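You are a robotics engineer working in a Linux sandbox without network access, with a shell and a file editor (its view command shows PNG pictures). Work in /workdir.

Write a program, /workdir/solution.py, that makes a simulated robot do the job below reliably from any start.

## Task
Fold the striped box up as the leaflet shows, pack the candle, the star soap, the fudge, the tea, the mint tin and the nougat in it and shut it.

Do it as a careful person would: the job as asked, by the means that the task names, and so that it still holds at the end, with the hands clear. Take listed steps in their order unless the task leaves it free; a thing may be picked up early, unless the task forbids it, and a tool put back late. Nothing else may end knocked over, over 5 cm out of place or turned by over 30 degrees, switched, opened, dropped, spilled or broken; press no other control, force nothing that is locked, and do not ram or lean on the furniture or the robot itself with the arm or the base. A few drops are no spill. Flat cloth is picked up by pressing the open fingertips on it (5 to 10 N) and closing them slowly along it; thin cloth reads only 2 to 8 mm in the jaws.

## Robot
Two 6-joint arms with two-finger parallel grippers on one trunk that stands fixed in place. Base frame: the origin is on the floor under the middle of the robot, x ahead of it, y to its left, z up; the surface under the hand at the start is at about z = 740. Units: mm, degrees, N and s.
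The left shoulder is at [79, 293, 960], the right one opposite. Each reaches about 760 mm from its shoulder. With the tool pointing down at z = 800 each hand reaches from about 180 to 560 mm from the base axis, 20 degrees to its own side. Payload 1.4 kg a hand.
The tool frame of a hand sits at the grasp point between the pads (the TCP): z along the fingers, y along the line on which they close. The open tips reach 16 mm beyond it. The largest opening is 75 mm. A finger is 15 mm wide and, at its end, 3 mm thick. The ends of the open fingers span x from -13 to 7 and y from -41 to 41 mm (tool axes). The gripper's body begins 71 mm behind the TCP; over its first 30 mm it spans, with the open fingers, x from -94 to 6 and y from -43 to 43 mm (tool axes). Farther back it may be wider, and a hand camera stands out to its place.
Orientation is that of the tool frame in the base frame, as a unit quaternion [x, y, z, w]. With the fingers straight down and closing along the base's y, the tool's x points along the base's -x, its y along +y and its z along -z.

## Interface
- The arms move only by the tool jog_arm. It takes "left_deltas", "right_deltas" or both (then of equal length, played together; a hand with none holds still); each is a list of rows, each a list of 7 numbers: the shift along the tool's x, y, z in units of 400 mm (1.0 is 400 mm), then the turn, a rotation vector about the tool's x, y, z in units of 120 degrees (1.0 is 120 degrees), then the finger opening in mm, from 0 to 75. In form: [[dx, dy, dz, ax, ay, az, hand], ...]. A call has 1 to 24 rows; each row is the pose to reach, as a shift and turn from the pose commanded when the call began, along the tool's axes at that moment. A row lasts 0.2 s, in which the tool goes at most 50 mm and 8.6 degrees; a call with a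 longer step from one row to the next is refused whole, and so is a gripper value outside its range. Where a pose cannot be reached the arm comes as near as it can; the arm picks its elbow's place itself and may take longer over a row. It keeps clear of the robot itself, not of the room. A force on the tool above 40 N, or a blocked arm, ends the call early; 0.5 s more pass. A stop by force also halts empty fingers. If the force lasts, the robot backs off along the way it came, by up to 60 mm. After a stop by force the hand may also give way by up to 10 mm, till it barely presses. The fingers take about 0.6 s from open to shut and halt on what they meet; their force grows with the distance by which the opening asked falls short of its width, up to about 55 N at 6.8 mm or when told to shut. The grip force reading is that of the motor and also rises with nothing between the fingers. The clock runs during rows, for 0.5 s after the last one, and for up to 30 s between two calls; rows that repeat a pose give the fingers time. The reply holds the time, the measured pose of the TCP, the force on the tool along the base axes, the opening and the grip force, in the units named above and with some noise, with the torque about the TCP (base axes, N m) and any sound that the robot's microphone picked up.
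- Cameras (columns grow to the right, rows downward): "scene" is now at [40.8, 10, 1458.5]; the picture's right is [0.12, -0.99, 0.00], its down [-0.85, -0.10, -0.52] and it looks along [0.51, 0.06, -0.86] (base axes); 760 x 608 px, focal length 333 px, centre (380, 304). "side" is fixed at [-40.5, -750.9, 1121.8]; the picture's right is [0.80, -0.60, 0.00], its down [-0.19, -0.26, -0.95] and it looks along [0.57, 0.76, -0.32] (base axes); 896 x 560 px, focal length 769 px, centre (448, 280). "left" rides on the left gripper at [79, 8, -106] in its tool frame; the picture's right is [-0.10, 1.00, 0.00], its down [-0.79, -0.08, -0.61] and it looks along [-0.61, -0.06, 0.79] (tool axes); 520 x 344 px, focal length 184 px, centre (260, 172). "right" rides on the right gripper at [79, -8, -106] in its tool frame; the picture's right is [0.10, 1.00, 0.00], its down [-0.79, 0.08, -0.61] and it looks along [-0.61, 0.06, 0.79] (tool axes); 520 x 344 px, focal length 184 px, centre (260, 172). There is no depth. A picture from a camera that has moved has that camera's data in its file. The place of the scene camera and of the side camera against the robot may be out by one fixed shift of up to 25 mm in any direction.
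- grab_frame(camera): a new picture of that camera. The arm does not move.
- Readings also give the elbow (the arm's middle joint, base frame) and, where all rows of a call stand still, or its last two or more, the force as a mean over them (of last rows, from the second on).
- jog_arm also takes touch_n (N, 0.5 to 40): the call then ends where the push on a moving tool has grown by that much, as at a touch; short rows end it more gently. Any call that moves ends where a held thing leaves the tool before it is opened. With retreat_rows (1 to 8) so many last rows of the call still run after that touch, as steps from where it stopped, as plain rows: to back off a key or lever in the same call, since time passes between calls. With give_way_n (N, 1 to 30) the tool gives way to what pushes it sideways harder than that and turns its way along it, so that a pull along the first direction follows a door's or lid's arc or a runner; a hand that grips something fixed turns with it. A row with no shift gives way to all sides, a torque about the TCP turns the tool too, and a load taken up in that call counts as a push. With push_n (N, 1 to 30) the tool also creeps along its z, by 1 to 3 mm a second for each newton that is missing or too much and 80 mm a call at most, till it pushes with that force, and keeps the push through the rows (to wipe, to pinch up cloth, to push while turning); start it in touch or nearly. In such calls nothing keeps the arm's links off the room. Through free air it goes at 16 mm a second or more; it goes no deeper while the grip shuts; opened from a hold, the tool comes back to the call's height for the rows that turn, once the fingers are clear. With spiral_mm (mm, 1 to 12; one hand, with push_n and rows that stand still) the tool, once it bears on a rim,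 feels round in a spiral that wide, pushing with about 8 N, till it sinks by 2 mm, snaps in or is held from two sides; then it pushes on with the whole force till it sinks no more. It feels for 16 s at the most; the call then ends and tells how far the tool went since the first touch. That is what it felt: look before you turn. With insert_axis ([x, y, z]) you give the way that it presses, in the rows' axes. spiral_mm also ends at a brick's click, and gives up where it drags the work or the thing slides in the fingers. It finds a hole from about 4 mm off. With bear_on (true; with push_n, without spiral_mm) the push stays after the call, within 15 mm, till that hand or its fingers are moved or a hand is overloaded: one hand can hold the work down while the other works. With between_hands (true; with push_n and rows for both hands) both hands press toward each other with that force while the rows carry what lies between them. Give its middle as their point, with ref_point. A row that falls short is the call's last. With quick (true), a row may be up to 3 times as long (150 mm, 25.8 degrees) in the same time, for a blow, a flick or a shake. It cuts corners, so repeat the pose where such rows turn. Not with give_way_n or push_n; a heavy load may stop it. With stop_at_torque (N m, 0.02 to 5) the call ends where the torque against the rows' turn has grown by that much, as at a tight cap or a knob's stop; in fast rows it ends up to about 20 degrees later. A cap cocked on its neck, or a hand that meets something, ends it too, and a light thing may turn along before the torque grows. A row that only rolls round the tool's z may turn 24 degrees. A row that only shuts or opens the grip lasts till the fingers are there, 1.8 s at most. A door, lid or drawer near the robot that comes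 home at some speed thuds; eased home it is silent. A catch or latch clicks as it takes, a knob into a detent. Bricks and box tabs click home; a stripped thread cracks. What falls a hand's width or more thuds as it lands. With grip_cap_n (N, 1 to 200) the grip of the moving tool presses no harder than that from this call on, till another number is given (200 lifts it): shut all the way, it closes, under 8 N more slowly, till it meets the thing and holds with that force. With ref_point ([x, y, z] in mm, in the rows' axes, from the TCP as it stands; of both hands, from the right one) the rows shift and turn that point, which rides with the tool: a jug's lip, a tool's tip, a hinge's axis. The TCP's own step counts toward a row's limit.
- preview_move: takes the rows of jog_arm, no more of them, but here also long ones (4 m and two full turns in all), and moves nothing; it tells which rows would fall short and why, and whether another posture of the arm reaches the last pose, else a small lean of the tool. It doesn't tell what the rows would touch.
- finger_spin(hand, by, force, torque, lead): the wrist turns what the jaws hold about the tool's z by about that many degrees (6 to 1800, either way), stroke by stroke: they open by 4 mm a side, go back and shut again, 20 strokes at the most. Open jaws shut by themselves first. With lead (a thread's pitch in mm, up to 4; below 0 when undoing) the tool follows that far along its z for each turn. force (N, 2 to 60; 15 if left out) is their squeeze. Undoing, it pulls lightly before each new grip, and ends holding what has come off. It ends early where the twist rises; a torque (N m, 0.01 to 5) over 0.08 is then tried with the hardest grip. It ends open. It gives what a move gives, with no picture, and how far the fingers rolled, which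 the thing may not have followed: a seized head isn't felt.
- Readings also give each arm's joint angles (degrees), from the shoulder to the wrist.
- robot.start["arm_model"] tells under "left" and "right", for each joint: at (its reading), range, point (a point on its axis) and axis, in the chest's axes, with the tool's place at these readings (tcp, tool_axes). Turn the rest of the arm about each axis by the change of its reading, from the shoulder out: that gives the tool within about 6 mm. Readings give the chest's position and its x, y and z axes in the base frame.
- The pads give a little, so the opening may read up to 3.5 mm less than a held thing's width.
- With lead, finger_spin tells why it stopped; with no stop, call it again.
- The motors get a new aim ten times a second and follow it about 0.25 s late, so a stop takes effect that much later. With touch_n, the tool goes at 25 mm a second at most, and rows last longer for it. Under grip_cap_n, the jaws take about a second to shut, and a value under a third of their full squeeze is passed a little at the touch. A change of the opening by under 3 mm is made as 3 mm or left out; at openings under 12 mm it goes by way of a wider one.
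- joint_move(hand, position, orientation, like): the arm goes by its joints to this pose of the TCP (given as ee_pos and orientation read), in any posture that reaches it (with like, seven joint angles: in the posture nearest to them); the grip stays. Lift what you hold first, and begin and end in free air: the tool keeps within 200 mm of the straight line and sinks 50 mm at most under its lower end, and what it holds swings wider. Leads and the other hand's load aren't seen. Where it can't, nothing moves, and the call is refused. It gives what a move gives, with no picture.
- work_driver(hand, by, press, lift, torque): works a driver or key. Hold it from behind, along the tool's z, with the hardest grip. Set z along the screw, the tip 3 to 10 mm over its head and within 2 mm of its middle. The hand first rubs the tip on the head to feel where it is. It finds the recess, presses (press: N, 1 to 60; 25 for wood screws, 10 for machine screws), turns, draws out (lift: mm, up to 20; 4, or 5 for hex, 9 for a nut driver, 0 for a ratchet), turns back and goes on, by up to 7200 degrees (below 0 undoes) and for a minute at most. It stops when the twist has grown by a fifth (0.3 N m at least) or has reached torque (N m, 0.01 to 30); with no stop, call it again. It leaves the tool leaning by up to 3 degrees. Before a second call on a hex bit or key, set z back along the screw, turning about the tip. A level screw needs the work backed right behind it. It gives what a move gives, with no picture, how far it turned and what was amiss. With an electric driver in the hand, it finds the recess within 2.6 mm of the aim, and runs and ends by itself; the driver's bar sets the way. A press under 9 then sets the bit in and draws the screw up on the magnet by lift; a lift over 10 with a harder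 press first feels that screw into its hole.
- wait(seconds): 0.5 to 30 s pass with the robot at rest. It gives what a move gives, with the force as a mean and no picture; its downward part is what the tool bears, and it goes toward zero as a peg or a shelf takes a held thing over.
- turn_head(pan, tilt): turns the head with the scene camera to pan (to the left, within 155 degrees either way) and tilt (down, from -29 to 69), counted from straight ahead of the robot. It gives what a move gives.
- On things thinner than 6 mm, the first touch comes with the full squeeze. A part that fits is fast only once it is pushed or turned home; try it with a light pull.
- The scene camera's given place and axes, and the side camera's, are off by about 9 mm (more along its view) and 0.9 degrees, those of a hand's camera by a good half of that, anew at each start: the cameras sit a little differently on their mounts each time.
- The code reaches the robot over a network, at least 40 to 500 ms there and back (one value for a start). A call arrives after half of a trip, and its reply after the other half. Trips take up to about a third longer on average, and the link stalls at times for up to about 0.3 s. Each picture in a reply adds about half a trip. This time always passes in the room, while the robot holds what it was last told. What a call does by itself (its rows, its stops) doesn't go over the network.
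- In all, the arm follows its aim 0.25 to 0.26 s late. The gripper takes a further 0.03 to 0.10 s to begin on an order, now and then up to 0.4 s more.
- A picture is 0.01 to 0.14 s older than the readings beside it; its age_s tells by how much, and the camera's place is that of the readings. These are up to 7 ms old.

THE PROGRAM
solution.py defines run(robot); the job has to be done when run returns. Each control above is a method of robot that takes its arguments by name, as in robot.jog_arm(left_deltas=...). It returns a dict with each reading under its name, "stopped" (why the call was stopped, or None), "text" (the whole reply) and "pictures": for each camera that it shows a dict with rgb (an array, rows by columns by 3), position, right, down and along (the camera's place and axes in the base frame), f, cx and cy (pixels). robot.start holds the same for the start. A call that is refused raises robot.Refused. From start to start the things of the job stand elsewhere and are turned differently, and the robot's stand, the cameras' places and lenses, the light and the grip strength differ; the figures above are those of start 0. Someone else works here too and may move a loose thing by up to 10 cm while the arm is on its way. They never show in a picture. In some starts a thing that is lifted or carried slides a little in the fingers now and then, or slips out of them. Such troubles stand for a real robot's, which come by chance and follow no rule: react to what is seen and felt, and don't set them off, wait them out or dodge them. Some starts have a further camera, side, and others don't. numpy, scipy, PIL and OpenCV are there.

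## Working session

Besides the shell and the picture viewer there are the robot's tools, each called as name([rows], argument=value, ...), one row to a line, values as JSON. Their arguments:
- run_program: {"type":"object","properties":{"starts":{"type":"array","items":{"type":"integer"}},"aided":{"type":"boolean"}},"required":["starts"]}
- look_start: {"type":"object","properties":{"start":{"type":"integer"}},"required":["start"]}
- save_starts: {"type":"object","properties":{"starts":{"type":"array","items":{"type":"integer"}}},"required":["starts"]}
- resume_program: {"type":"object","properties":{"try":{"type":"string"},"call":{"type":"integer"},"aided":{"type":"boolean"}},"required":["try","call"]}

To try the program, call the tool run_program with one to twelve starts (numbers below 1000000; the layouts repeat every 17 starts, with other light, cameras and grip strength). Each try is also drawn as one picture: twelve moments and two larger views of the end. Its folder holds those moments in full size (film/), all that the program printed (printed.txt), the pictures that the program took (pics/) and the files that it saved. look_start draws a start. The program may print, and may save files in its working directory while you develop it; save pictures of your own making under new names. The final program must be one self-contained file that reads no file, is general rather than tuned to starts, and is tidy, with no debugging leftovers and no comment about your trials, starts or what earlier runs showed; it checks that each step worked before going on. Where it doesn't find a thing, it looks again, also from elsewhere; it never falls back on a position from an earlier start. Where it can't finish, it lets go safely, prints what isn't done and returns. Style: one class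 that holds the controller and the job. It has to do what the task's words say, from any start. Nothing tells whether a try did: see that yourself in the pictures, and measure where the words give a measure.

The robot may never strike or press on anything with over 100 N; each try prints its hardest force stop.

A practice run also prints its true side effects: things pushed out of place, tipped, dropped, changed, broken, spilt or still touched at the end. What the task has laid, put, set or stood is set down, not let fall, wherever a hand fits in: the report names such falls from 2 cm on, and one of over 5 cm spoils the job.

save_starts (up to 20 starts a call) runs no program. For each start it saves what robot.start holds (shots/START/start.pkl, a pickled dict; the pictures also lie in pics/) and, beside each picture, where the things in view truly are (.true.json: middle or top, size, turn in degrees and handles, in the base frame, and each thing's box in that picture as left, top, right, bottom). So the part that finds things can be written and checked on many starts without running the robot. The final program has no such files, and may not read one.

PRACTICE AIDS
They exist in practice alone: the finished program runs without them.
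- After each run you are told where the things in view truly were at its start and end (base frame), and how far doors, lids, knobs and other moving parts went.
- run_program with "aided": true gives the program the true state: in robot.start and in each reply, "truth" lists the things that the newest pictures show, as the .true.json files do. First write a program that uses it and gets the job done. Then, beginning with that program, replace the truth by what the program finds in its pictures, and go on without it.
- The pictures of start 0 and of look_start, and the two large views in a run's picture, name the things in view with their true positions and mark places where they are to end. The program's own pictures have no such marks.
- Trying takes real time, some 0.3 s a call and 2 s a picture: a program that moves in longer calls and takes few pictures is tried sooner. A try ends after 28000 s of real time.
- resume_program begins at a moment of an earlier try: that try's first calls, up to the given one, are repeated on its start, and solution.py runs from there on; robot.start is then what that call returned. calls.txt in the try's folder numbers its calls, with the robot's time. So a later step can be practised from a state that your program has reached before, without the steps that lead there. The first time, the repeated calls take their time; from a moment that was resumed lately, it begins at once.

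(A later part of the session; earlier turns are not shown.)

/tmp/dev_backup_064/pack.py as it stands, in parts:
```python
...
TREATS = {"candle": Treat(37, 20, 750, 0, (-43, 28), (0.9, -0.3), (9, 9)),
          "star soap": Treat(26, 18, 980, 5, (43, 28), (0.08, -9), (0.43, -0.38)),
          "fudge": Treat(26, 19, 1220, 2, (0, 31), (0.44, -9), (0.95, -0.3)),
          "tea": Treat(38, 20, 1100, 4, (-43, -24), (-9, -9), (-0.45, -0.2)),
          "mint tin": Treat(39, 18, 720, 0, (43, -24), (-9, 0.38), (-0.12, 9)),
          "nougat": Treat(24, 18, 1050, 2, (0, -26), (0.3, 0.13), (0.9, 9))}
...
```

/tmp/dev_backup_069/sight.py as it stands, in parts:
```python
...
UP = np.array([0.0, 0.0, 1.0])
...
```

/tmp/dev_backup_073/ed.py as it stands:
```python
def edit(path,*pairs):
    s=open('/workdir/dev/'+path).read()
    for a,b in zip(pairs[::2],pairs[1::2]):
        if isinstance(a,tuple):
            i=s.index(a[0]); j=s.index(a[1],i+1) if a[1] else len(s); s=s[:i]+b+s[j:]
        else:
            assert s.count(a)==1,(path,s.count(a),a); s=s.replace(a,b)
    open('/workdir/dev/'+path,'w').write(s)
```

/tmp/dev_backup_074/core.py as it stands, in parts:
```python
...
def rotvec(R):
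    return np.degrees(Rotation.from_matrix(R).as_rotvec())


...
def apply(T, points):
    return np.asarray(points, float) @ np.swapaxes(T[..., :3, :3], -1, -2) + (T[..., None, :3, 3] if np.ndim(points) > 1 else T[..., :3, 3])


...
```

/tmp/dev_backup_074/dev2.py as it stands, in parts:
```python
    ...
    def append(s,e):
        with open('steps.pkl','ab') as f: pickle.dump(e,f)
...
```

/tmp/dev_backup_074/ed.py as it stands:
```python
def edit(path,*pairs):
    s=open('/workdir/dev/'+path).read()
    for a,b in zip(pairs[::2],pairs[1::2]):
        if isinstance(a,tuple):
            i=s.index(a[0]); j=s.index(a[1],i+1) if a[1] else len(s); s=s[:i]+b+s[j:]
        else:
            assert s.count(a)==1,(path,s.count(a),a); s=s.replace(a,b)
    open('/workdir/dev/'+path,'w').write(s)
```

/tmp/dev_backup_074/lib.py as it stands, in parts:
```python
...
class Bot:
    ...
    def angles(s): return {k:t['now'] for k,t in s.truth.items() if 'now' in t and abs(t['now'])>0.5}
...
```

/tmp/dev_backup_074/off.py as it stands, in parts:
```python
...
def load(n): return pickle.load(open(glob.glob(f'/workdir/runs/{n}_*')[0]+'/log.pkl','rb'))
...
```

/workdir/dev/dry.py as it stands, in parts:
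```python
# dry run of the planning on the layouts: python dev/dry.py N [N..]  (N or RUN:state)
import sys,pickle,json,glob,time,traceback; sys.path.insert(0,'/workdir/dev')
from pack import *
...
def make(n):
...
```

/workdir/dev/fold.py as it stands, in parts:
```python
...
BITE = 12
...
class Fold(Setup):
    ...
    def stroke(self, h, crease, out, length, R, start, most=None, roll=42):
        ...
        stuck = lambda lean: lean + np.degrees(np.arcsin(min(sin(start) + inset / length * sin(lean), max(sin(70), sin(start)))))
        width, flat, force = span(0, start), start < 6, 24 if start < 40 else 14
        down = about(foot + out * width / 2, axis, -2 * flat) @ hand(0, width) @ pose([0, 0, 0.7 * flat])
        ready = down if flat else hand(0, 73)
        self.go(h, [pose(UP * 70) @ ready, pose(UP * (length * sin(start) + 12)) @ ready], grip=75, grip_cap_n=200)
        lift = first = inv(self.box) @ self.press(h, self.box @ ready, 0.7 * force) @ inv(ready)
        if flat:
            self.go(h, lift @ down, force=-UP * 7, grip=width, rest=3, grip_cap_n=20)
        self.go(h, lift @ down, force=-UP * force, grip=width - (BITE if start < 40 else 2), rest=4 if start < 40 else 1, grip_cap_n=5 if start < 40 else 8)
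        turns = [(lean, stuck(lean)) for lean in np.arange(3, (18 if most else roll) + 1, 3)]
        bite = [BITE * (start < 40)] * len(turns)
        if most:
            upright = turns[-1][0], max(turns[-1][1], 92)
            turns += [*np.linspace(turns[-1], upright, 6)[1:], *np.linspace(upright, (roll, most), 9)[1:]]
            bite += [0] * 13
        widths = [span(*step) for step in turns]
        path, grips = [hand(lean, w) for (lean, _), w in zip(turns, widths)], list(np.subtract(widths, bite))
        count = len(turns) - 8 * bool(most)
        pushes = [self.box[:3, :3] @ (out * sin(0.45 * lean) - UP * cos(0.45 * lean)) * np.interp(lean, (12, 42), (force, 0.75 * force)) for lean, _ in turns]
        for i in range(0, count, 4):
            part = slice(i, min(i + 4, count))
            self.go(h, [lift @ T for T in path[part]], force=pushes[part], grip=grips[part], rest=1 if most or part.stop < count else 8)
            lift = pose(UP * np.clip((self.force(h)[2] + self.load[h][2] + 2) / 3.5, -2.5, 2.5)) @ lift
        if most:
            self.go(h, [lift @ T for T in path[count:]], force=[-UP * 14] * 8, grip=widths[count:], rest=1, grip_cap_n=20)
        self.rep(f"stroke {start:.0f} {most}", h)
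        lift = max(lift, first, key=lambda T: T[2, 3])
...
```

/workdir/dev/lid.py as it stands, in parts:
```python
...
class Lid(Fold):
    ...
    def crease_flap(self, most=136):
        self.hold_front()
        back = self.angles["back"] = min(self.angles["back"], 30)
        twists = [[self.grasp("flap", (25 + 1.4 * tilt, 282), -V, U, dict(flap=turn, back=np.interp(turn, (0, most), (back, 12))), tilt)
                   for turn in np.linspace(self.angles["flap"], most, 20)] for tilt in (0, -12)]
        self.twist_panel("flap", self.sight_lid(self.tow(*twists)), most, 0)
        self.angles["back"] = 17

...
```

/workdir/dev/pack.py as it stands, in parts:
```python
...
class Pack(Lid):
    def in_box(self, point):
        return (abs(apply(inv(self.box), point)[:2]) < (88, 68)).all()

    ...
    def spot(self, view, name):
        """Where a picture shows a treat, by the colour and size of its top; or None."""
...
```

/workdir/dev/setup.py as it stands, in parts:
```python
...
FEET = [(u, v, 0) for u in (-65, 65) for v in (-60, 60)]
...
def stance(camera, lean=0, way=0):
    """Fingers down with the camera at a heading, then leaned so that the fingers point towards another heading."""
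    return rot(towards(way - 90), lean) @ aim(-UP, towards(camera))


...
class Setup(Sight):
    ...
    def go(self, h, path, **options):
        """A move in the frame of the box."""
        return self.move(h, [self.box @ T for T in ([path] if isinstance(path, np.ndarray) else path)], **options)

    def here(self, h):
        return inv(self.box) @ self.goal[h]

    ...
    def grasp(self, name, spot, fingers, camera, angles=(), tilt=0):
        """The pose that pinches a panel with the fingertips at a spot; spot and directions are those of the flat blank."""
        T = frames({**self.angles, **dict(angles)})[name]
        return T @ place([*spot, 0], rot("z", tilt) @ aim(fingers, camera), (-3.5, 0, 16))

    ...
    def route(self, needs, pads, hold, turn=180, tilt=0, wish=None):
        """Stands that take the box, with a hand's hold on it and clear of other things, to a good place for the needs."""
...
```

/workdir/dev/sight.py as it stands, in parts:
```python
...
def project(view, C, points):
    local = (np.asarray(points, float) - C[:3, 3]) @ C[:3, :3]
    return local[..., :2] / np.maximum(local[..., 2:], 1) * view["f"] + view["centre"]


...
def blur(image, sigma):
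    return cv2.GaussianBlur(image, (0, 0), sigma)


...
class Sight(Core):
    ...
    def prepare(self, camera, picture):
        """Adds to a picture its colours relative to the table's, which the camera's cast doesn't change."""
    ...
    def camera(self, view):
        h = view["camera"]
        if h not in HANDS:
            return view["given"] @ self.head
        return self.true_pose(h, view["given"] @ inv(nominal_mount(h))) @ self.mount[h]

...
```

resume_program(try="runs/075_start52", call=203, aided=true)

```text
start 52: the program ran to its end; ended at 499 s after 30 calls; force stops 0; side effects: none; picture: runs/077_start52/film.png
truly, at the start (base frame, mm): striped box middle [318.0, -116.0, 741.0], turned -157.0 degrees; candle middle [378.0, 150.0, 759.0], turned 99.0 degrees; striped box inside top [319.0, -117.0, 742.0], turned -157.0 degrees; star soap middle [370.0, 220.0, 758.0], turned 86.0 degrees; fudge middle [458.0, 157.0, 758.0], turned -178.0 degrees; tea middle [452.0, 227.0, 759.0], turned 101.0 degrees; mint tin middle [538.0, 164.0, 758.0], turned 83.0 degrees; nougat middle [531.0, 234.0, 758.0], turned -171.0 degrees; striped box front wall middle [281.0, -27.0, 741.0], turned to -0.0 degrees (shut 90.0, open 0.0); striped box wall top middle [270.0, -1.0, 741.0], turned to -0.0 degrees (shut 90.0, open 0.0); striped box inner wall middle [259.0, 24.0, 741.0], turned to -0.0 degrees (shut 90.0, open 0.0); striped box right front ear middle [173.0, -72.0, 741.0], turned to -0.0 degrees (shut 90.0, open 0.0); striped box left front ear middle [388.0, 19.0, 741.0], turned to -0.0 degrees (shut 90.0, open 0.0); striped box right side middle [210.0, -161.0, 741.0], turned to -0.0 degrees (shut 90.0, open 0.0);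 striped box left side middle [426.0, -70.0, 741.0], turned to -0.0 degrees (shut 90.0, open 0.0); treats board middle [455.0, 192.0, 744.0], turned 95.0 degrees
truly, at the end (base frame, mm): striped box middle [402.0, -231.0, 741.0], turned 176.0 degrees; candle middle [378.0, 150.0, 759.0], turned 99.0 degrees; striped box inside top [402.0, -232.0, 742.0], turned 176.0 degrees; star soap middle [370.0, 220.0, 758.0], turned 86.0 degrees; fudge middle [458.0, 157.0, 758.0], turned -178.0 degrees; tea middle [452.0, 227.0, 759.0], turned 101.0 degrees; mint tin middle [538.0, 164.0, 758.0], turned 83.0 degrees; nougat middle [531.0, 234.0, 758.0], turned -171.0 degrees; striped box right side middle [290.0, -223.0, 755.0], turned to 33.0 degrees (shut 90.0, open 0.0); striped box right front ear middle [297.0, -127.0, 755.0], turned to 0.1 degrees (shut 90.0, open 0.0); striped box right back ear middle [284.0, -318.0, 755.0], turned to 0.4 degrees (shut 90.0, open 0.0); striped box front wall middle [409.0, -135.0, 741.0], turned to 0.1 degrees (shut 90.0, open 0.0); striped box back wall middle [396.0, -326.0, 741.0], turned to 0.0 degrees (shut 90.0, open 0.0); striped box wall top middle [411.0, -107.0, 741.0], turned to -0.0 degrees (shut 90.0, open 0.0); striped box inner wall middle [413.0, -79.0, 741.0], turned to -0.1 degrees (shut 90.0, open 0.0); striped box right lid wing middle [282.0, -414.0, 741.0], turned to 0.2 degrees (shut 90.0, open 0.0)
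truly, parts that move: striped box front wall turns from 90 (shut) to 0 (open) degrees: -0 at the start, -0 to 0.1 on the way, 0.1 at the end; striped box wall top turns from 90 (shut) to 0 (open) degrees: -0 at the start, -0.1 to -0 on the way, -0 at the end; striped box inner wall turns from 90 (shut) to 0 (open) degrees: -0 at the start, -0.1 to -0 on the way, -0.1 at the end; striped box right front ear turns from 90 (shut) to 0 (open) degrees: -0 at the start, -0 to 0.1 on the way, 0.1 at the end; striped box left front ear turns from 90 (shut) to 0 (open) degrees: -0 at the start, -0 to -0 on the way, -0 at the end; striped box right side turns from 90 (shut) to 0 (open) degrees: -0 at the start, -0 to 69.7 on the way, 33 at the end; striped box left side turns from 90 (shut) to 0 (open) degrees: -0 at the start, -0 to 63.2 on the way, 62.9 at the end; striped box right back ear turns from 90 (shut) to 0 (open) degrees: 0.4 at the start, 0.4 to 0.4 on the way, 0.4 at the end
```

resume_program(try="runs/075_start52", call=203, aided=true)

```text
start 52: the program ran to its end; ended at 499 s after 30 calls; force stops 0; side effects: none; picture: runs/078_start52/film.png
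truly, at the start (base frame, mm): striped box middle [318.0, -116.0, 741.0], turned -157.0 degrees; candle middle [378.0, 150.0, 759.0], turned 99.0 degrees; striped box inside top [319.0, -117.0, 742.0], turned -157.0 degrees; star soap middle [370.0, 220.0, 758.0], turned 86.0 degrees; fudge middle [458.0, 157.0, 758.0], turned -178.0 degrees; tea middle [452.0, 227.0, 759.0], turned 101.0 degrees; mint tin middle [538.0, 164.0, 758.0], turned 83.0 degrees; nougat middle [531.0, 234.0, 758.0], turned -171.0 degrees; striped box front wall middle [281.0, -27.0, 741.0], turned to -0.0 degrees (shut 90.0, open 0.0); striped box wall top middle [270.0, -1.0, 741.0], turned to -0.0 degrees (shut 90.0, open 0.0); striped box inner wall middle [259.0, 24.0, 741.0], turned to -0.0 degrees (shut 90.0, open 0.0); striped box right front ear middle [173.0, -72.0, 741.0], turned to -0.0 degrees (shut 90.0, open 0.0); striped box left front ear middle [388.0, 19.0, 741.0], turned to -0.0 degrees (shut 90.0, open 0.0); striped box right side middle [210.0, -161.0, 741.0], turned to -0.0 degrees (shut 90.0, open 0.0); striped box left side middle [426.0, -70.0, 741.0], turned to -0.0 degrees (shut 90.0, open 0.0); treats board middle [455.0, 192.0, 744.0], turned 95.0 degrees
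truly, at the end (base frame, mm): striped box middle [404.0, -229.0, 741.0], turned 176.0 degrees; candle middle [378.0, 150.0, 759.0], turned 99.0 degrees; striped box inside top [404.0, -231.0, 742.0], turned 176.0 degrees; star soap middle [370.0, 220.0, 758.0], turned 86.0 degrees; fudge middle [458.0, 157.0, 758.0], turned -178.0 degrees; tea middle [452.0, 227.0, 759.0], turned 101.0 degrees; mint tin middle [538.0, 164.0, 758.0], turned 83.0 degrees; nougat middle [531.0, 234.0, 758.0], turned -171.0 degrees; striped box right side middle [291.0, -221.0, 754.0], turned to 29.1 degrees (shut 90.0, open 0.0); striped box right front ear middle [298.0, -125.0, 754.0], turned to 0.1 degrees (shut 90.0, open 0.0); striped box right back ear middle [284.0, -316.0, 754.0], turned to 0.4 degrees (shut 90.0, open 0.0); striped box front wall middle [411.0, -134.0, 741.0], turned to 0.1 degrees (shut 90.0, open 0.0); striped box back wall middle [397.0, -325.0, 741.0], turned to -0.0 degrees (shut 90.0, open 0.0); striped box wall top middle [413.0, -106.0, 741.0], turned to -0.1 degrees (shut 90.0, open 0.0); striped box inner wall middle [415.0, -78.0, 741.0], turned to -0.1 degrees (shut 90.0, open 0.0); striped box right lid wing middle [283.0, -412.0, 741.0], turned to 0.2 degrees (shut 90.0, open 0.0)
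truly, parts that move: striped box front wall turns from 90 (shut) to 0 (open) degrees: -0 at the start, -0 to 0.4 on the way, 0.1 at the end; striped box wall top turns from 90 (shut) to 0 (open) degrees: -0 at the start, -0.1 to -0 on the way, -0.1 at the end; striped box inner wall turns from 90 (shut) to 0 (open) degrees: -0 at the start, -0.1 to -0 on the way, -0.1 at the end; striped box right front ear turns from 90 (shut) to 0 (open) degrees: -0 at the start, -0 to 0.1 on the way, 0.1 at the end; striped box left front ear turns from 90 (shut) to 0 (open) degrees: -0 at the start, -0 to -0 on the way, -0 at the end; striped box right side turns from 90 (shut) to 0 (open) degrees: -0 at the start, -0 to 68.9 on the way, 29.1 at the end; striped box left side turns from 90 (shut) to 0 (open) degrees: -0 at the start, -0 to 63.2 on the way, 62.8 at the end; striped box right back ear turns from 90 (shut) to 0 (open) degrees: 0.4 at the start, 0.4 to 0.4 on the way, 0.4 at the end
```

resume_program(try="runs/075_start52", call=203, aided=true)

```text
start 52: the program ran to its end; ended at 499 s after 30 calls; force stops 0; side effects: none; picture: runs/079_start52/film.png
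truly, at the start (base frame, mm): striped box middle [318.0, -116.0, 741.0], turned -157.0 degrees; candle middle [378.0, 150.0, 759.0], turned 99.0 degrees; striped box inside top [319.0, -117.0, 742.0], turned -157.0 degrees; star soap middle [370.0, 220.0, 758.0], turned 86.0 degrees; fudge middle [458.0, 157.0, 758.0], turned -178.0 degrees; tea middle [452.0, 227.0, 759.0], turned 101.0 degrees; mint tin middle [538.0, 164.0, 758.0], turned 83.0 degrees; nougat middle [531.0, 234.0, 758.0], turned -171.0 degrees; striped box front wall middle [281.0, -27.0, 741.0], turned to -0.0 degrees (shut 90.0, open 0.0); striped box wall top middle [270.0, -1.0, 741.0], turned to -0.0 degrees (shut 90.0, open 0.0); striped box inner wall middle [259.0, 24.0, 741.0], turned to -0.0 degrees (shut 90.0, open 0.0); striped box right front ear middle [173.0, -72.0, 741.0], turned to -0.0 degrees (shut 90.0, open 0.0); striped box left front ear middle [388.0, 19.0, 741.0], turned to -0.0 degrees (shut 90.0, open 0.0); striped box right side middle [210.0, -161.0, 741.0], turned to -0.0 degrees (shut 90.0, open 0.0); striped box left side middle [426.0, -70.0, 741.0], turned to -0.0 degrees (shut 90.0, open 0.0); treats board middle [455.0, 192.0, 744.0], turned 95.0 degrees
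truly, at the end (base frame, mm): striped box middle [403.0, -230.0, 741.0], turned 176.0 degrees; candle middle [378.0, 150.0, 759.0], turned 99.0 degrees; striped box inside top [403.0, -231.0, 742.0], turned 176.0 degrees; star soap middle [370.0, 220.0, 758.0], turned 86.0 degrees; fudge middle [458.0, 157.0, 758.0], turned -178.0 degrees; tea middle [452.0, 227.0, 759.0], turned 101.0 degrees; mint tin middle [538.0, 164.0, 758.0], turned 83.0 degrees; nougat middle [531.0, 234.0, 758.0], turned -171.0 degrees; striped box right side middle [289.0, -222.0, 753.0], turned to 28.3 degrees (shut 90.0, open 0.0); striped box right front ear middle [296.0, -126.0, 753.0], turned to 0.1 degrees (shut 90.0, open 0.0); striped box right back ear middle [283.0, -317.0, 753.0], turned to 0.4 degrees (shut 90.0, open 0.0); striped box front wall middle [410.0, -135.0, 741.0], turned to 0.1 degrees (shut 90.0, open 0.0); striped box back wall middle [396.0, -326.0, 741.0], turned to -0.0 degrees (shut 90.0, open 0.0); striped box wall top middle [412.0, -106.0, 741.0], turned to -0.0 degrees (shut 90.0, open 0.0); striped box inner wall middle [414.0, -78.0, 741.0], turned to -0.1 degrees (shut 90.0, open 0.0); striped box right lid wing middle [282.0, -413.0, 741.0], turned to 0.2 degrees (shut 90.0, open 0.0)
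truly, parts that move: striped box front wall turns from 90 (shut) to 0 (open) degrees: -0 at the start, -0 to 0.2 on the way, 0.1 at the end; striped box wall top turns from 90 (shut) to 0 (open) degrees: -0 at the start, -0 to -0 on the way, -0 at the end; striped box inner wall turns from 90 (shut) to 0 (open) degrees: -0 at the start, -0.1 to -0 on the way, -0.1 at the end; striped box right front ear turns from 90 (shut) to 0 (open) degrees: -0 at the start, -0 to 0.1 on the way, 0.1 at the end; striped box left front ear turns from 90 (shut) to 0 (open) degrees: -0 at the start, -0 to -0 on the way, -0 at the end; striped box right side turns from 90 (shut) to 0 (open) degrees: -0 at the start, -0 to 63.4 on the way, 28.3 at the end; striped box left side turns from 90 (shut) to 0 (open) degrees: -0 at the start, -0 to 63.2 on the way, 62.9 at the end; striped box right back ear turns from 90 (shut) to 0 (open) degrees: 0.4 at the start, 0.4 to 0.4 on the way, 0.4 at the end
```

resume_program(try="runs/075_start52", call=203, aided=true)

```text
start 52: the program ran to its end; ended at 498 s after 30 calls; force stops 0; side effects: none; picture: runs/080_start52/film.png
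truly, at the start (base frame, mm): striped box middle [318.0, -116.0, 741.0], turned -157.0 degrees; candle middle [378.0, 150.0, 759.0], turned 99.0 degrees; striped box inside top [319.0, -117.0, 742.0], turned -157.0 degrees; star soap middle [370.0, 220.0, 758.0], turned 86.0 degrees; fudge middle [458.0, 157.0, 758.0], turned -178.0 degrees; tea middle [452.0, 227.0, 759.0], turned 101.0 degrees; mint tin middle [538.0, 164.0, 758.0], turned 83.0 degrees; nougat middle [531.0, 234.0, 758.0], turned -171.0 degrees; striped box front wall middle [281.0, -27.0, 741.0], turned to -0.0 degrees (shut 90.0, open 0.0); striped box wall top middle [270.0, -1.0, 741.0], turned to -0.0 degrees (shut 90.0, open 0.0); striped box inner wall middle [259.0, 24.0, 741.0], turned to -0.0 degrees (shut 90.0, open 0.0); striped box right front ear middle [173.0, -72.0, 741.0], turned to -0.0 degrees (shut 90.0, open 0.0); striped box left front ear middle [388.0, 19.0, 741.0], turned to -0.0 degrees (shut 90.0, open 0.0); striped box right side middle [210.0, -161.0, 741.0], turned to -0.0 degrees (shut 90.0, open 0.0); striped box left side middle [426.0, -70.0, 741.0], turned to -0.0 degrees (shut 90.0, open 0.0); treats board middle [455.0, 192.0, 744.0], turned 95.0 degrees
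truly, at the end (base frame, mm): striped box middle [402.0, -230.0, 741.0], turned 176.0 degrees; candle middle [378.0, 150.0, 759.0], turned 99.0 degrees; striped box inside top [402.0, -232.0, 742.0], turned 176.0 degrees; star soap middle [370.0, 220.0, 758.0], turned 86.0 degrees; fudge middle [458.0, 157.0, 758.0], turned -178.0 degrees; tea middle [452.0, 227.0, 759.0], turned 101.0 degrees; mint tin middle [538.0, 164.0, 758.0], turned 83.0 degrees; nougat middle [531.0, 234.0, 758.0], turned -171.0 degrees; striped box right side middle [288.0, -222.0, 753.0], turned to 28.2 degrees (shut 90.0, open 0.0); striped box right front ear middle [295.0, -126.0, 753.0], turned to 0.1 degrees (shut 90.0, open 0.0); striped box right back ear middle [282.0, -317.0, 753.0], turned to 0.4 degrees (shut 90.0, open 0.0); striped box front wall middle [409.0, -135.0, 741.0], turned to 0.1 degrees (shut 90.0, open 0.0); striped box back wall middle [396.0, -326.0, 741.0], turned to 0.0 degrees (shut 90.0, open 0.0); striped box wall top middle [411.0, -107.0, 741.0], turned to -0.0 degrees (shut 90.0, open 0.0); striped box inner wall middle [413.0, -79.0, 741.0], turned to -0.1 degrees (shut 90.0, open 0.0); striped box left side middle [505.0, -237.0, 764.0], turned to 62.6 degrees (shut 90.0, open 0.0)
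truly, parts that move: striped box front wall turns from 90 (shut) to 0 (open) degrees: -0 at the start, -0 to 0.4 on the way, 0.1 at the end; striped box wall top turns from 90 (shut) to 0 (open) degrees: -0 at the start, -0 to -0 on the way, -0 at the end; striped box inner wall turns from 90 (shut) to 0 (open) degrees: -0 at the start, -0.1 to -0 on the way, -0.1 at the end; striped box right front ear turns from 90 (shut) to 0 (open) degrees: -0 at the start, -0 to 0.1 on the way, 0.1 at the end; striped box left front ear turns from 90 (shut) to 0 (open) degrees: -0 at the start, -0 to -0 on the way, -0 at the end; striped box right side turns from 90 (shut) to 0 (open) degrees: -0 at the start, -0 to 63.8 on the way, 28.2 at the end; striped box left side turns from 90 (shut) to 0 (open) degrees: -0 at the start, -0 to 63.2 on the way, 62.6 at the end; striped box right back ear turns from 90 (shut) to 0 (open) degrees: 0.4 at the start, 0.4 to 0.4 on the way, 0.4 at the end
```

```bash
cd /workdir; for d in runs/07[6-9]_* runs/080_*; do grep -v Traceback $d/log.txt | sed -E 's/ +/ /g; s/tip .* e /e /' | cut -c1-120; done
```

```text
165 460s VARIANT {'chunk': 14}
169 463s see right 0.99 98 [-0.2 0.5 0.6] 0.0 ns 13>13~3(14)
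175 474s stroke 13 None 5/48/0 e [ 4.8 -2.2 -4.5] F [4. 1. 5.] w 47.9 0.0 ns=13 fs=63 [395 -227 0 y176 t0]
179 479s see right 0.97 97 [-8.6 -1. 0.6] -0.9 ns 25>12~3(12)
185 490s stroke 12 None 6/48/0 e [ 4.6 -1.3 -4.6] F [4. 1. 6.] w 48.3 0.0 ns=16 fs=63 [401 -227 0 y176 t0]
189 494s see right 0.97 98 [-6.8 -0.9 0.5] -0.5 ns 24>15~3(16)
195 505s stroke 15 None 7/47/5 e [ 6.9 -2.1 -3.8] F [4. 1. 7.] w 47.3 4.9 ns=49 fs=63 [409 -228 0 y175 t0]
199 510s see right 0.96 101 [-9.8 0.2 0.3] -0.8 ns 27>18~3(17)
165 460s VARIANT {'cap': 3}
169 463s see right 1.00 99 [-0.3 0.7 0.6] 0.1 ns 13>14~3(14)
178 477s stroke 14 None 16/54/6 14/53/2 8/47/7 10/47/8 e [ 7.8 -1.3 0.8] F [ 2. 0. 10.] w 46.6 7.7 ns=56 fs=63 [391 -227
182 481s see right 0.99 96 [-7.1 0.8 0.5] -0.4 ns 26>26~3(26)
191 494s stroke 26 None 18/59/2 12/51/3 9/44/4 10/44/5 e [ 9. -1.3 0.9] F [ 3. 1. 10.] w 44.2 4.8 ns=70 fs=63 [400 -230 
195 499s see right 0.96 97 [-9.2 1.2 0.4] -0.7 ns 38>34~3(33)
165 460s VARIANT {'grow': 8}
169 463s see right 0.99 98 [-0.2 0.4 0.6] 0.0 ns 13>13~3(14)
178 476s stroke 13 None 18/60/5 12/55/3 11/45/12 13/39/16 e [ 7.6 -0.5 2.8] F [-1. -0. 13.] w 39.4 15.9 ns=55 fs=63 [393
182 481s see right 0.98 96 [-7.3 -0.1 0.6] -0.6 ns 25>21~3(22)
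191 494s stroke 21 None 16/60/4 13/46/11 14/42/14 14/38/8 e [ 7.4 -0.9 3. ] F [-1. -1. 14.] w 37.7 8.2 ns=69 fs=63 [400 
195 499s see right 0.96 97 [-10.7 -0.3 0.7] -0.7 ns 33>30~3(29)
165 460s VARIANT {'push': 0.15}
169 463s see right 0.98 99 [-0.2 0.3 0.6] 0.0 ns 13>13~3(14)
178 477s stroke 13 None 14/55/6 11/50/0 11/48/4 11/48/5 e [ 5.3 -0.4 0.6] F [ 4. 0. 11.] w 47.9 5.1 ns=52 fs=63 [392 -22
182 481s see right 0.98 96 [-7.8 0.1 0.6] -0.6 ns 25>18~3(18)
191 495s stroke 18 None 16/63/3 12/50/1 11/47/4 11/47/3 e [ 4.4 -0.5 -0. ] F [ 4. 0. 11.] w 46.6 3.1 ns=63 fs=63 [401 -2
195 499s see right 0.96 97 [-8.8 -0. 0.5] -0.7 ns 30>29~3(28)
165 460s VARIANT {'force': 28, 'end': 0.9}
169 463s see right 1.00 99 [-0.3 0.7 0.6] 0.1 ns 13>14~3(14)
178 476s stroke 14 None 20/60/6 17/55/4 16/48/1 16/47/2 e [ 7.7 -1.4 -0.6] F [-1. 0. 16.] w 47.3 1.7 ns=53 fs=63 [392 -2
182 481s see right 0.98 96 [-7.5 0.4 0.6] -0.5 ns 26>19~3(19)
191 494s stroke 19 None 19/60/5 18/50/0 16/46/2 16/46/4 e [ 7.4 -2.4 -0.4] F [-2. -0. 16.] w 45.6 3.9 ns=64 fs=63 [400 -
195 498s see right 0.96 96 [-8.3 0.4 0.4] -0.7 ns 31>28~3(28)
```

```bash
cd /workdir; python - <<'EOF_PY'
import sys; sys.path.insert(0,'/workdir/dev')
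from ed import edit
edit('fold.py',
'''        self.go(h, lift @ down, force=-UP * force, grip=width - (BITE if start < 40 else 2), rest=4 if start < 40 else 1, grip_cap_n=5 if start < 40 else 8)
''','''        squeeze = 8 if start >= 40 else 5 if flat or most else 3.5
        self.go(h, lift @ down, force=-UP * force, grip=width - (BITE if start < 40 else 2), rest=4 if start < 40 else 1, grip_cap_n=squeeze)
''',
'bite = [BITE * (start < 40)] * len(turns)','bite = [(BITE + lean / 14) * (start < 40) for lean, _ in turns]',
'(out * sin(0.45 * lean) - UP * cos(0.45 * lean)) * np.interp(lean, (12, 42), (force, 0.75 * force))','(out * sin(lean / 3) - UP * cos(lean / 3)) * np.interp(lean, (12, 42), (force, 0.85 * force))')
EOF_PY
grep -h -B1 -A12 "DONE crease the far wing" runs/075_start57/log.txt runs/075_start61/log.txt | cut -c1-150 | grep -v pinched; grep -h -A1 "DONE crease the far wing" runs/075_start5[14568 9]/log.txt | grep route
cat > /tmp/c.py <<'EOF_PY'
import sys; sys.path.insert(0,'/workdir/dev')
from dry import *
b=make(0)
for run in '075_start57','075_start61','075_start51':
    S=pickle.load(open(f'/workdir/runs/{run}/14.state','rb')); b.__dict__.update({k:v for k,v in S.items()}); b.what='x'
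    hold=b.here('left'); print(run,apply(hold,TIP),rotvec(hold[:3,:3].T@(rot("y", 24) @ stance(0))),b.angles['back'],b.angles['lid'],b.offset)
    def tw(u,tilt,back,end,most=136): return [b.grasp("flap", (u + 1.4 * tilt, 282), -V, U, dict(flap=turn, back=np.interp(turn, (0, most), (back, end))), tilt) for turn in np.linspace(0, most, 20)]
    for tag,ways,tilt in [('now',[tw(25,0,30,12),tw(25,-12,30,12)],0),('u0',[tw(0,0,30,12)],0),('u-25',[tw(-25,0,30,12)],0),('u45',[tw(45,0,30,12)],0),('t-24',[tw(25,-24,30,12)],0),('t12',[tw(25,12,30,12)],0),('end5',[tw(25,0,30,5),tw(25,-12,30,5)],0),('130',[tw(25,0,30,12,128),tw(25,-12,30,12,128)],0)]:
        b.out=[]
        try: b.route([("right",ways,hold)],FEET,("left",[[hold]]),70,tilt); o=b.out[0]; print('  ',tag,o[4],round(o[5]),o[7],round(o[9]),round(o[11]))
        except Trouble: print('  ',tag,'none')
EOF_PY
python /tmp/c.py
```

```text
546 1157s twisted far wing tip [-58.9 200.7  81.2] e [-0.8  1.4  0.2] F [-3.  1.  2.] w 1.4 26.5 front=90 fs=90 top=93 ffe=90 ns=90 inner=87 fbe=85 nw
549 1162s DONE crease the far wing front=90 fs=90 top=93 ffe=90 ns=90 inner=87 fbe=85 nw=85 nbe=85 fw=87 nfe=90 [380 -90 28 y141 t24]
549 1162s TROUBLE there is no place for the box where the hands can work on it front=90 fs=90 top=93 ffe=90 ns=90 inner=87 fbe=85 nw=85 nbe=85 fw=87 n
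560 1182s   see scene 0.94 177 [-3.7  5.9 -0.2] 0.2 back 23>29~2(32) flap 0>-1~5(-1)
562 1194s   see right 0.94 156 [ 0.8 -4.9 -0.1] -0.2 back 29>28~2(32) flap -1>2~4(-1)
562 1194s route [ 341.2 -143.4] 140.7 [ 361.2 -163.4] 150.7 n 1406 slack 25.0 toll 21.0 5
570 1220s   see right 0.91 98 [-0.2  4.4  0.7] -1.0
574 1232s route [ 357.7 -168.2] 149.7 [ 357.7 -168.2] 159.7 n 345 slack 15.0 toll 1.0 2
578 1243s   see right 0.66 171 [-0.7  5.8 -0.3] 1.1 back 28>30~1(31) lid 4>3~2(-0)
583 1260s twisted flap tip [ 28.1 222.8  58.6] e [-0.4 -0.5 -2. ] F [1. 2. 1.] w 1.4 25.4 front=90 fs=90 back=31 top=91 ffe=90 ns=90 inner=89 fbe=86 n
586 1264s DONE crease the flap front=90 fs=90 back=31 top=91 ffe=90 ns=90 inner=89 fbe=86 nw=85 nbe=86 flap=77 fw=87 nfe=90 [387 -106 0 y161 t0]
--
538 1189s twisted far wing tip [-59.6 200.4  81.1] e [-1.5  0.7 -0. ] F [-1. -0.  2.] w 1.4 25.3 nfe=90 ns=89 front=90 top=86 inner=94 nbe=85 nw=86 ff
541 1194s DONE crease the far wing nfe=90 ns=89 front=90 top=86 inner=94 nbe=85 nw=86 ffe=90 fs=89 fbe=84 fw=86 [405 -86 29 y142 t24]
541 1194s TROUBLE there is no place for the box where the hands can work on it nfe=90 ns=89 front=90 top=86 inner=94 nbe=85 nw=86 ffe=90 fs=89 fbe=84 
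552 1214s   see scene 0.94 130 [-5.5  6.7 -0. ] 0.1 back 26>25~1(28) flap 0>10~4(-1)
554 1224s   see right 0.95 166 [-0.7 -3.7 -0.5] -0.4 back 25>26~1(28) flap 10>3~4(-1)
558 1238s route [ 351.  -140.8] 141.8 [ 371.  -150.8] 161.8 n 394 slack 20.6 toll 11.8 4
562 1250s   see right 0.84 188 [3.  7.1 0.1] 0.6 back 26>27~2(28) lid 1>2~2(-1)
567 1267s twisted flap tip [ 31.9 216.8  52.2] e [ 3.4 -7.1 -8.1] F [-1. -3. -0.] w 1.1 57.1 nfe=90 ns=89 front=90 top=85 inner=96 nbe=84 back=28 nw=8
570 1272s DONE crease the flap nfe=90 ns=89 front=90 top=85 inner=96 nbe=84 back=28 nw=85 ffe=90 flap=77 fs=89 fbe=84 fw=86 [407 -91 0 y162 t0]
570 1272s route [ 363.1 -154.7] 162.5 [ 403.1 -104.7] -177.5 n 203 slack 25.0 toll 1.0 6
578 1289s   see scene 0.94 177 [-6.9 -7.   0.1] -0.3
578 1289s DONE set the box down nfe=90 ns=89 front=90 top=83 inner=96 nbe=84 back=28 nw=85 ffe=90 flap=77 fs=89 fbe=84 fw=86 [429 -34 0 y-177 t0]
075_start57 [ 18. -62.  30.] [ 1. -1. -0.] 23.33438347501009 4.518612852172545 {'left': array([-2., -1.,  0., -3., -2., -0.]), 'right': array([-1., -1.,  1.,  1., -1., -2.])}
   now none
   u0 [ 343. -206.] 151 64 15 21
   u-25 [ 313. -156.] 161 90 15 21
   u45 none
   t-24 [ 483. -186.] 171 3 10 21
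   t12 [ 313. -166.] 161 15 15 21
   end5 [ 403. -206.] 151 155 18 21
   130 [ 403. -206.] 151 89 18 21
075_start61 [ 19. -61.  25.] [0. 0. 0.] 25.53229336514289 1.1152021404905288 {'left': array([-0., -2.,  2.,  1.,  1., -1.]), 'right': array([-0., -1.,  1.,  4.,  1.,  2.])}
   now none
   u0 [ 372. -180.] 152 232 18 11
   u-25 [ 342. -140.] 162 264 21 11
   u45 none
   t-24 none
   t12 [ 342. -140.] 162 106 15 11
   end5 [ 422. -170.] 152 411 25 11
   130 [ 422. -140.] 162 301 21 11
075_start51 [ 17. -63.  28.] [-1. -0. -1.] 31.35974223636878 -0.33939663126417674 {'left': array([ 2., -0.,  1.,  5.,  1.,  1.]), 'right': array([ 3., -1.,  1.,  0.,  4.,  2.])}
   now [ 390. -160.] 162 138 15 21
   u0 [ 350. -140.] 162 148 15 21
   u-25 [ 340. -140.] 162 118 15 21
   u45 [ 450. -200.] 162 2 10 21
   t-24 [ 450. -190.] 172 175 21 21
   t12 [ 330. -150.] 162 26 15 21
   end5 [ 380. -160.] 162 400 25 21
   130 [ 380. -160.] 162 399 25 21grep: runs/075_start5[14568: No such file or directory
grep: 9]/log.txt: No such file or directory
```

```bash
cd /workdir; python - <<'EOF_PY'
import sys; sys.path.insert(0,'/workdir/dev')
from ed import edit
edit('lid.py','self.grasp("flap", (25 + 1.4 * tilt, 282),','self.grasp("flap", (u, 282),',
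'for turn in np.linspace(self.angles["flap"], most, 20)] for tilt in (0, -12)]','for turn in np.linspace(self.angles["flap"], most, 20)] for u, tilt in ((25, 0), (0, 0), (8, -12), (-25, 0))]')
EOF_PY
grep -E "lies|put tip|gripped|TROUBLE|  # " runs/075_start54/log.txt | cut -c1-90 | tail -18;  grep -E -B3 -A3 "TROUBLE" runs/075_start56/log.txt | cut -c1-100
cat > /tmp/c.py <<'EOF_PY'
import sys; sys.path.insert(0,'/workdir/dev')
from dry import *
for k in 18,19,20,21:
    S=pickle.load(open(f'/workdir/runs/075_start54/{k}.state','rb'))
    print(k,S['n'],{n:apply(inv(S['box']),f.foot).round() for n,f in S['treats'].items()})
EOF_PY
python /tmp/c.py
```

```text
494 1153s gripped candle tip [ -80.5 -204.4   16. ] e [-0.9 -0.5  1.3] F [ 0. -0.  1.] w 3
497 1160s put tip [-43.4  27.5  10.5] e [-0.4 -1.   2.8] F [ 1. -1.  1.] w 36.7 13.3 fw=87
500 1163s   lies candle [-41.9  25.8  11. ] 0 [390 -55 0 y174 t0]
508 1183s gripped star soap tip [ -79.2 -144.6   15.7] e [-0.9 -0.4  0.9] F [ 1. -0.  1.] 
511 1190s put tip [43.6 18.6 10.2] e [0.6 0.1 2.5] F [-0.  0.  1.] w 26.2 10.3 fw=87 flap=
514 1193s   lies star soap [43.1 29.7 10. ] 0 [390 -55 0 y174 t0]
524 1213s gripped fudge tip [   1.3 -202.8   16.1] e [-0.3 -0.7  0.7] F [ 1. -0.  3.] w 27
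527 1222s put tip [ 1.8 31.6 12.4] e [ 0.7 -2.1  4.1] F [ 1. -1.  5.] w 25.7 13.9 fw=87 fl
530 1225s   lies fudge [ 2.5 33.4 10. ] 0 [390 -55 0 y174 t0]
538 1244s gripped tea tip [  -1.9 -130.2   16.2] e [ 0.7 -0.4  1.5] F [ 1. -0.  1.] w 37.5
541 1250s put tip [-42.9 -24.5   9.7] e [ 0.1 -1.   1.9] F [-0.  0.  4.] w 37.5 13.7 fw=87
544 1253s   lies tea [-40.6 -25.4  11. ] 0 [390 -55 0 y174 t0]
552 1270s gripped mint tin tip [  79.5 -195.9   15.4] e [ 0.2 -0.3  0.7] F [ 0. -0.  0.] w
555 1277s put tip [44.  31.7 18.4] e [ 1.   3.2 10.6] F [ 3. -3. 16.] w 38.9 14.4 fw=87 fl
558 1280s   lies mint tin [45.2 28.9 28. ] 0 [390 -55 0 y174 t0]
566 1298s gripped nougat tip [  74.6 -129.2   15.5] e [ 0.5 -0.5  0.8] F [-0.  0.  0.] w 2
569 1306s put tip [  0.3 -25.6   8.9] e [ 0.3 -0.1  1.1] F [ 3. -1.  3.] w 23.5 14.1 fw=87
572 1309s   lies nougat [  3.8 -26.7  10. ] 0 [390 -55 0 y174 t0]
540 1132s DONE pack the candle inner=86 top=93 front=90 nfe=90 ffe=90 ns=90 fs=90 nbe=84 nw=86 back=
546 1141s   see scene 0.93 132 [ 0.2  0.2 -0. ] -0.1 back 18>18~1(16)
548 1150s gripped star soap tip [ -64.8 -233.    16.3] e [0.6 0.2 1.6] F [0. 0. 1.] w 0.0 0.0 inner=
548 1150s TROUBLE the star soap wasn't gripped inner=86 top=93 front=90 nfe=90 ffe=90 ns=90 fs=90 nb
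556 1159s   see scene 0.93 129 [ 0.  -0.1 -0. ] 0.0
560 1163s   see scene 0.91 131 [ 0.1 -0.8 -0. ] 0.2 back 18>18~1(16)
562 1171s gripped star soap tip [ -77.4 -189.1   15.6] e [-0.   0.4  0.9] F [0. 0. 1.] w 25.9 14.7 i
18 514 {'candle': array([-44.,  31.,   2.]), 'star soap': array([44., 33.,  2.]), 'fudge': array([   0., -201.,    9.]), 'tea': array([  -2., -131.,    9.]), 'mint tin': array([  81., -198.,    9.]), 'nougat': array([  79., -127.,    9.])}
19 530 {'candle': array([-43.,  33.,   2.]), 'star soap': array([47., 35.,  2.]), 'fudge': array([ 4., 39.,  2.]), 'tea': array([   3., -135.,    9.]), 'mint tin': array([  81., -198.,    9.]), 'nougat': array([  79., -127.,    9.])}
20 544 {'candle': array([-43.,  33.,   2.]), 'star soap': array([45., 34.,  2.]), 'fudge': array([ 1., 35.,  2.]), 'tea': array([-40., -19.,   2.]), 'mint tin': array([  78., -198.,    9.]), 'nougat': array([  76., -128.,    9.])}
21 558 {'candle': array([-45.,  33.,   2.]), 'star soap': array([ 60., -49.,   2.]), 'fudge': array([-2., 39.,  2.]), 'tea': array([-40., -21.,   2.]), 'mint tin': array([47., 53.,  2.]), 'nougat': array([  79., -128.,    9.])}
```

```bash
cd /workdir; cat > /tmp/c.py <<'EOF_PY'
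import sys; sys.path.insert(0,'/workdir/dev')
from dry import *
from dev2 import load
b=make(0); log,extra=load('075_start54'); b.__dict__.update(extra); ims=[]
for e in log:
    if e['pic'] and 544<=e['n']<=562:
        cam=list(e['pic'])[0]; b.state=e['state']; b.box=e['box']; b.angles=e['angles']; v=b.prepare(cam,e['pic'][cam])
        f=b.spot(v,'star soap'); print(e['n'],cam,f and apply(inv(b.box),f.foot))
        if f and apply(inv(b.box),f.foot)[1]<0 and len(ims)<2:
            im=e['pic'][cam]['rgb'][...,::-1].copy(); p=project(v,b.camera(v),f.foot+18*UP).astype(int); cv2.circle(im,tuple(map(int,p)),14,(0,0,255),1)
            ims.append(cv2.resize(im,(640,430)))
cv2.imwrite('/workdir/v/a.png',np.hstack(ims))
EOF_PY
python /tmp/c.py
```

```text
544 left [45.5 34.5  1.5]
547 scene [45.  30.8  1.5]
549 left [ 59.6 -50.2   1.5]
550 scene [44.4 31.5  1.5]
558 left None
561 scene None
```

View /workdir/v/a.png

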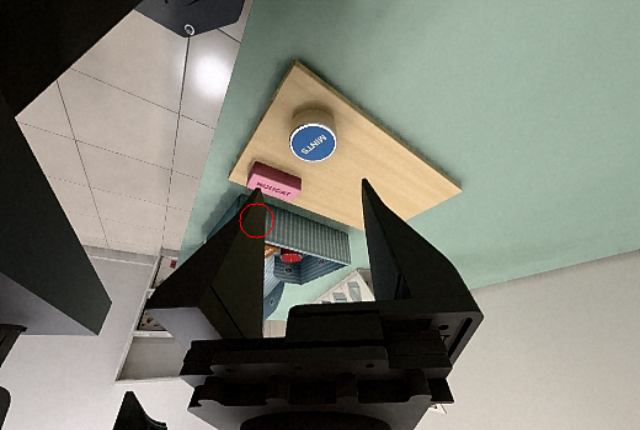

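```bash
cd /workdir; cat > /tmp/c.py <<'EOF_PY'
import sys; sys.path.insert(0,'/workdir/dev')
from dry import *
from dev2 import load
b=make(0); res={n:[] for n in TREATS}; bad=[]
for d in sorted(glob.glob('/workdir/runs/07[45]_*')):
    if not glob.glob(d+'/22.state'): continue
    run=d.split('/')[-1]; log,extra=load(run); b.__dict__.update(extra)
    S={k:pickle.load(open(f'{d}/{k}.state','rb')) for k in (16,17,23)}
    for e in log:
        if e['pic'] and S[16]['n']<e['n']<=S[23]['n']:
            cam=list(e['pic'])[0]; b.state=e['state']; b.box=e['box']; b.angles=e['angles']; v=b.prepare(cam,e['pic'][cam]); C=b.camera(v)
            for n in TREATS:
                f=b.spot(v,n)
                if f:
                    p=project(v,C,f.foot+TREATS[n].height*UP).astype(int); patch=blur(v['rgb'],0.7).max(2)[max(p[1]-5,0):p[1]+6,max(p[0]-5,0):p[0]+6]
                    r=np.percentile(patch,60)/b.tint[cam][1]; err=min(np.linalg.norm((f.foot-S[k]['treats'][n].foot)[:2]) for k in (17,23) if n in S[k]['treats'])
                    dist=np.linalg.norm(f.foot-C[:3,3])
                    if err>22 and (n!='candle' or b.in_box(f.foot)): bad.append(f"{run[-2:]}:{e['n']} {cam} {n} r{r:.2f} err{err:.0f} d{dist:.0f} {'IN' if b.in_box(f.foot) else ''}")
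                    else: res[n].append(r)
for n,r in res.items(): print(n,len(r),np.round(np.percentile(r,(0,1,5,50))*100))
print('\n'.join(bad[:50]))
EOF_PY
python /tmp/c.py
```

```text
candle 342 [ 56.  63.  78. 101.]
star soap 289 [ 34.  92. 107. 142.]
fudge 314 [58. 66. 78. 96.]
tea 290 [48. 50. 57. 74.]
mint tin 262 [ 59.  66.  77. 104.]
nougat 272 [ 78.  86.  96. 136.]
35:588 left star soap r0.22 err199 d311 
35:602 left star soap r0.74 err71 d196 
35:630 left star soap r0.24 err303 d331 
37:527 left star soap r0.48 err95 d221 
37:529 left star soap r0.27 err99 d219 
43:619 left candle r0.50 err29 d268 IN
50:553 left star soap r1.47 err23 d217 
54:519 left star soap r0.30 err97 d213 
54:521 left star soap r0.24 err106 d204 
54:530 left star soap r1.03 err22 d190 IN
54:549 left star soap r0.21 err69 d317 IN
54:558 left mint tin r0.67 err23 d208 IN
54:563 left mint tin r1.11 err23 d308 IN
55:535 left star soap r0.78 err118 d208 
55:549 left star soap r0.23 err63 d276 
55:577 left star soap r0.30 err88 d290 
56:556 scene star soap r1.37 err45 d865 
56:557 scene star soap r1.38 err45 d865 
56:559 left star soap r1.22 err41 d226 
56:560 scene star soap r1.32 err45 d865 
57:625 left star soap r0.21 err36 d311 
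57:639 left star soap r0.20 err170 d505 
58:536 left star soap r0.24 err99 d194 
59:587 scene star soap r0.61 err84 d776 
59:600 left star soap r0.25 err100 d203 
61:637 left star soap r0.22 err182 d297 
```

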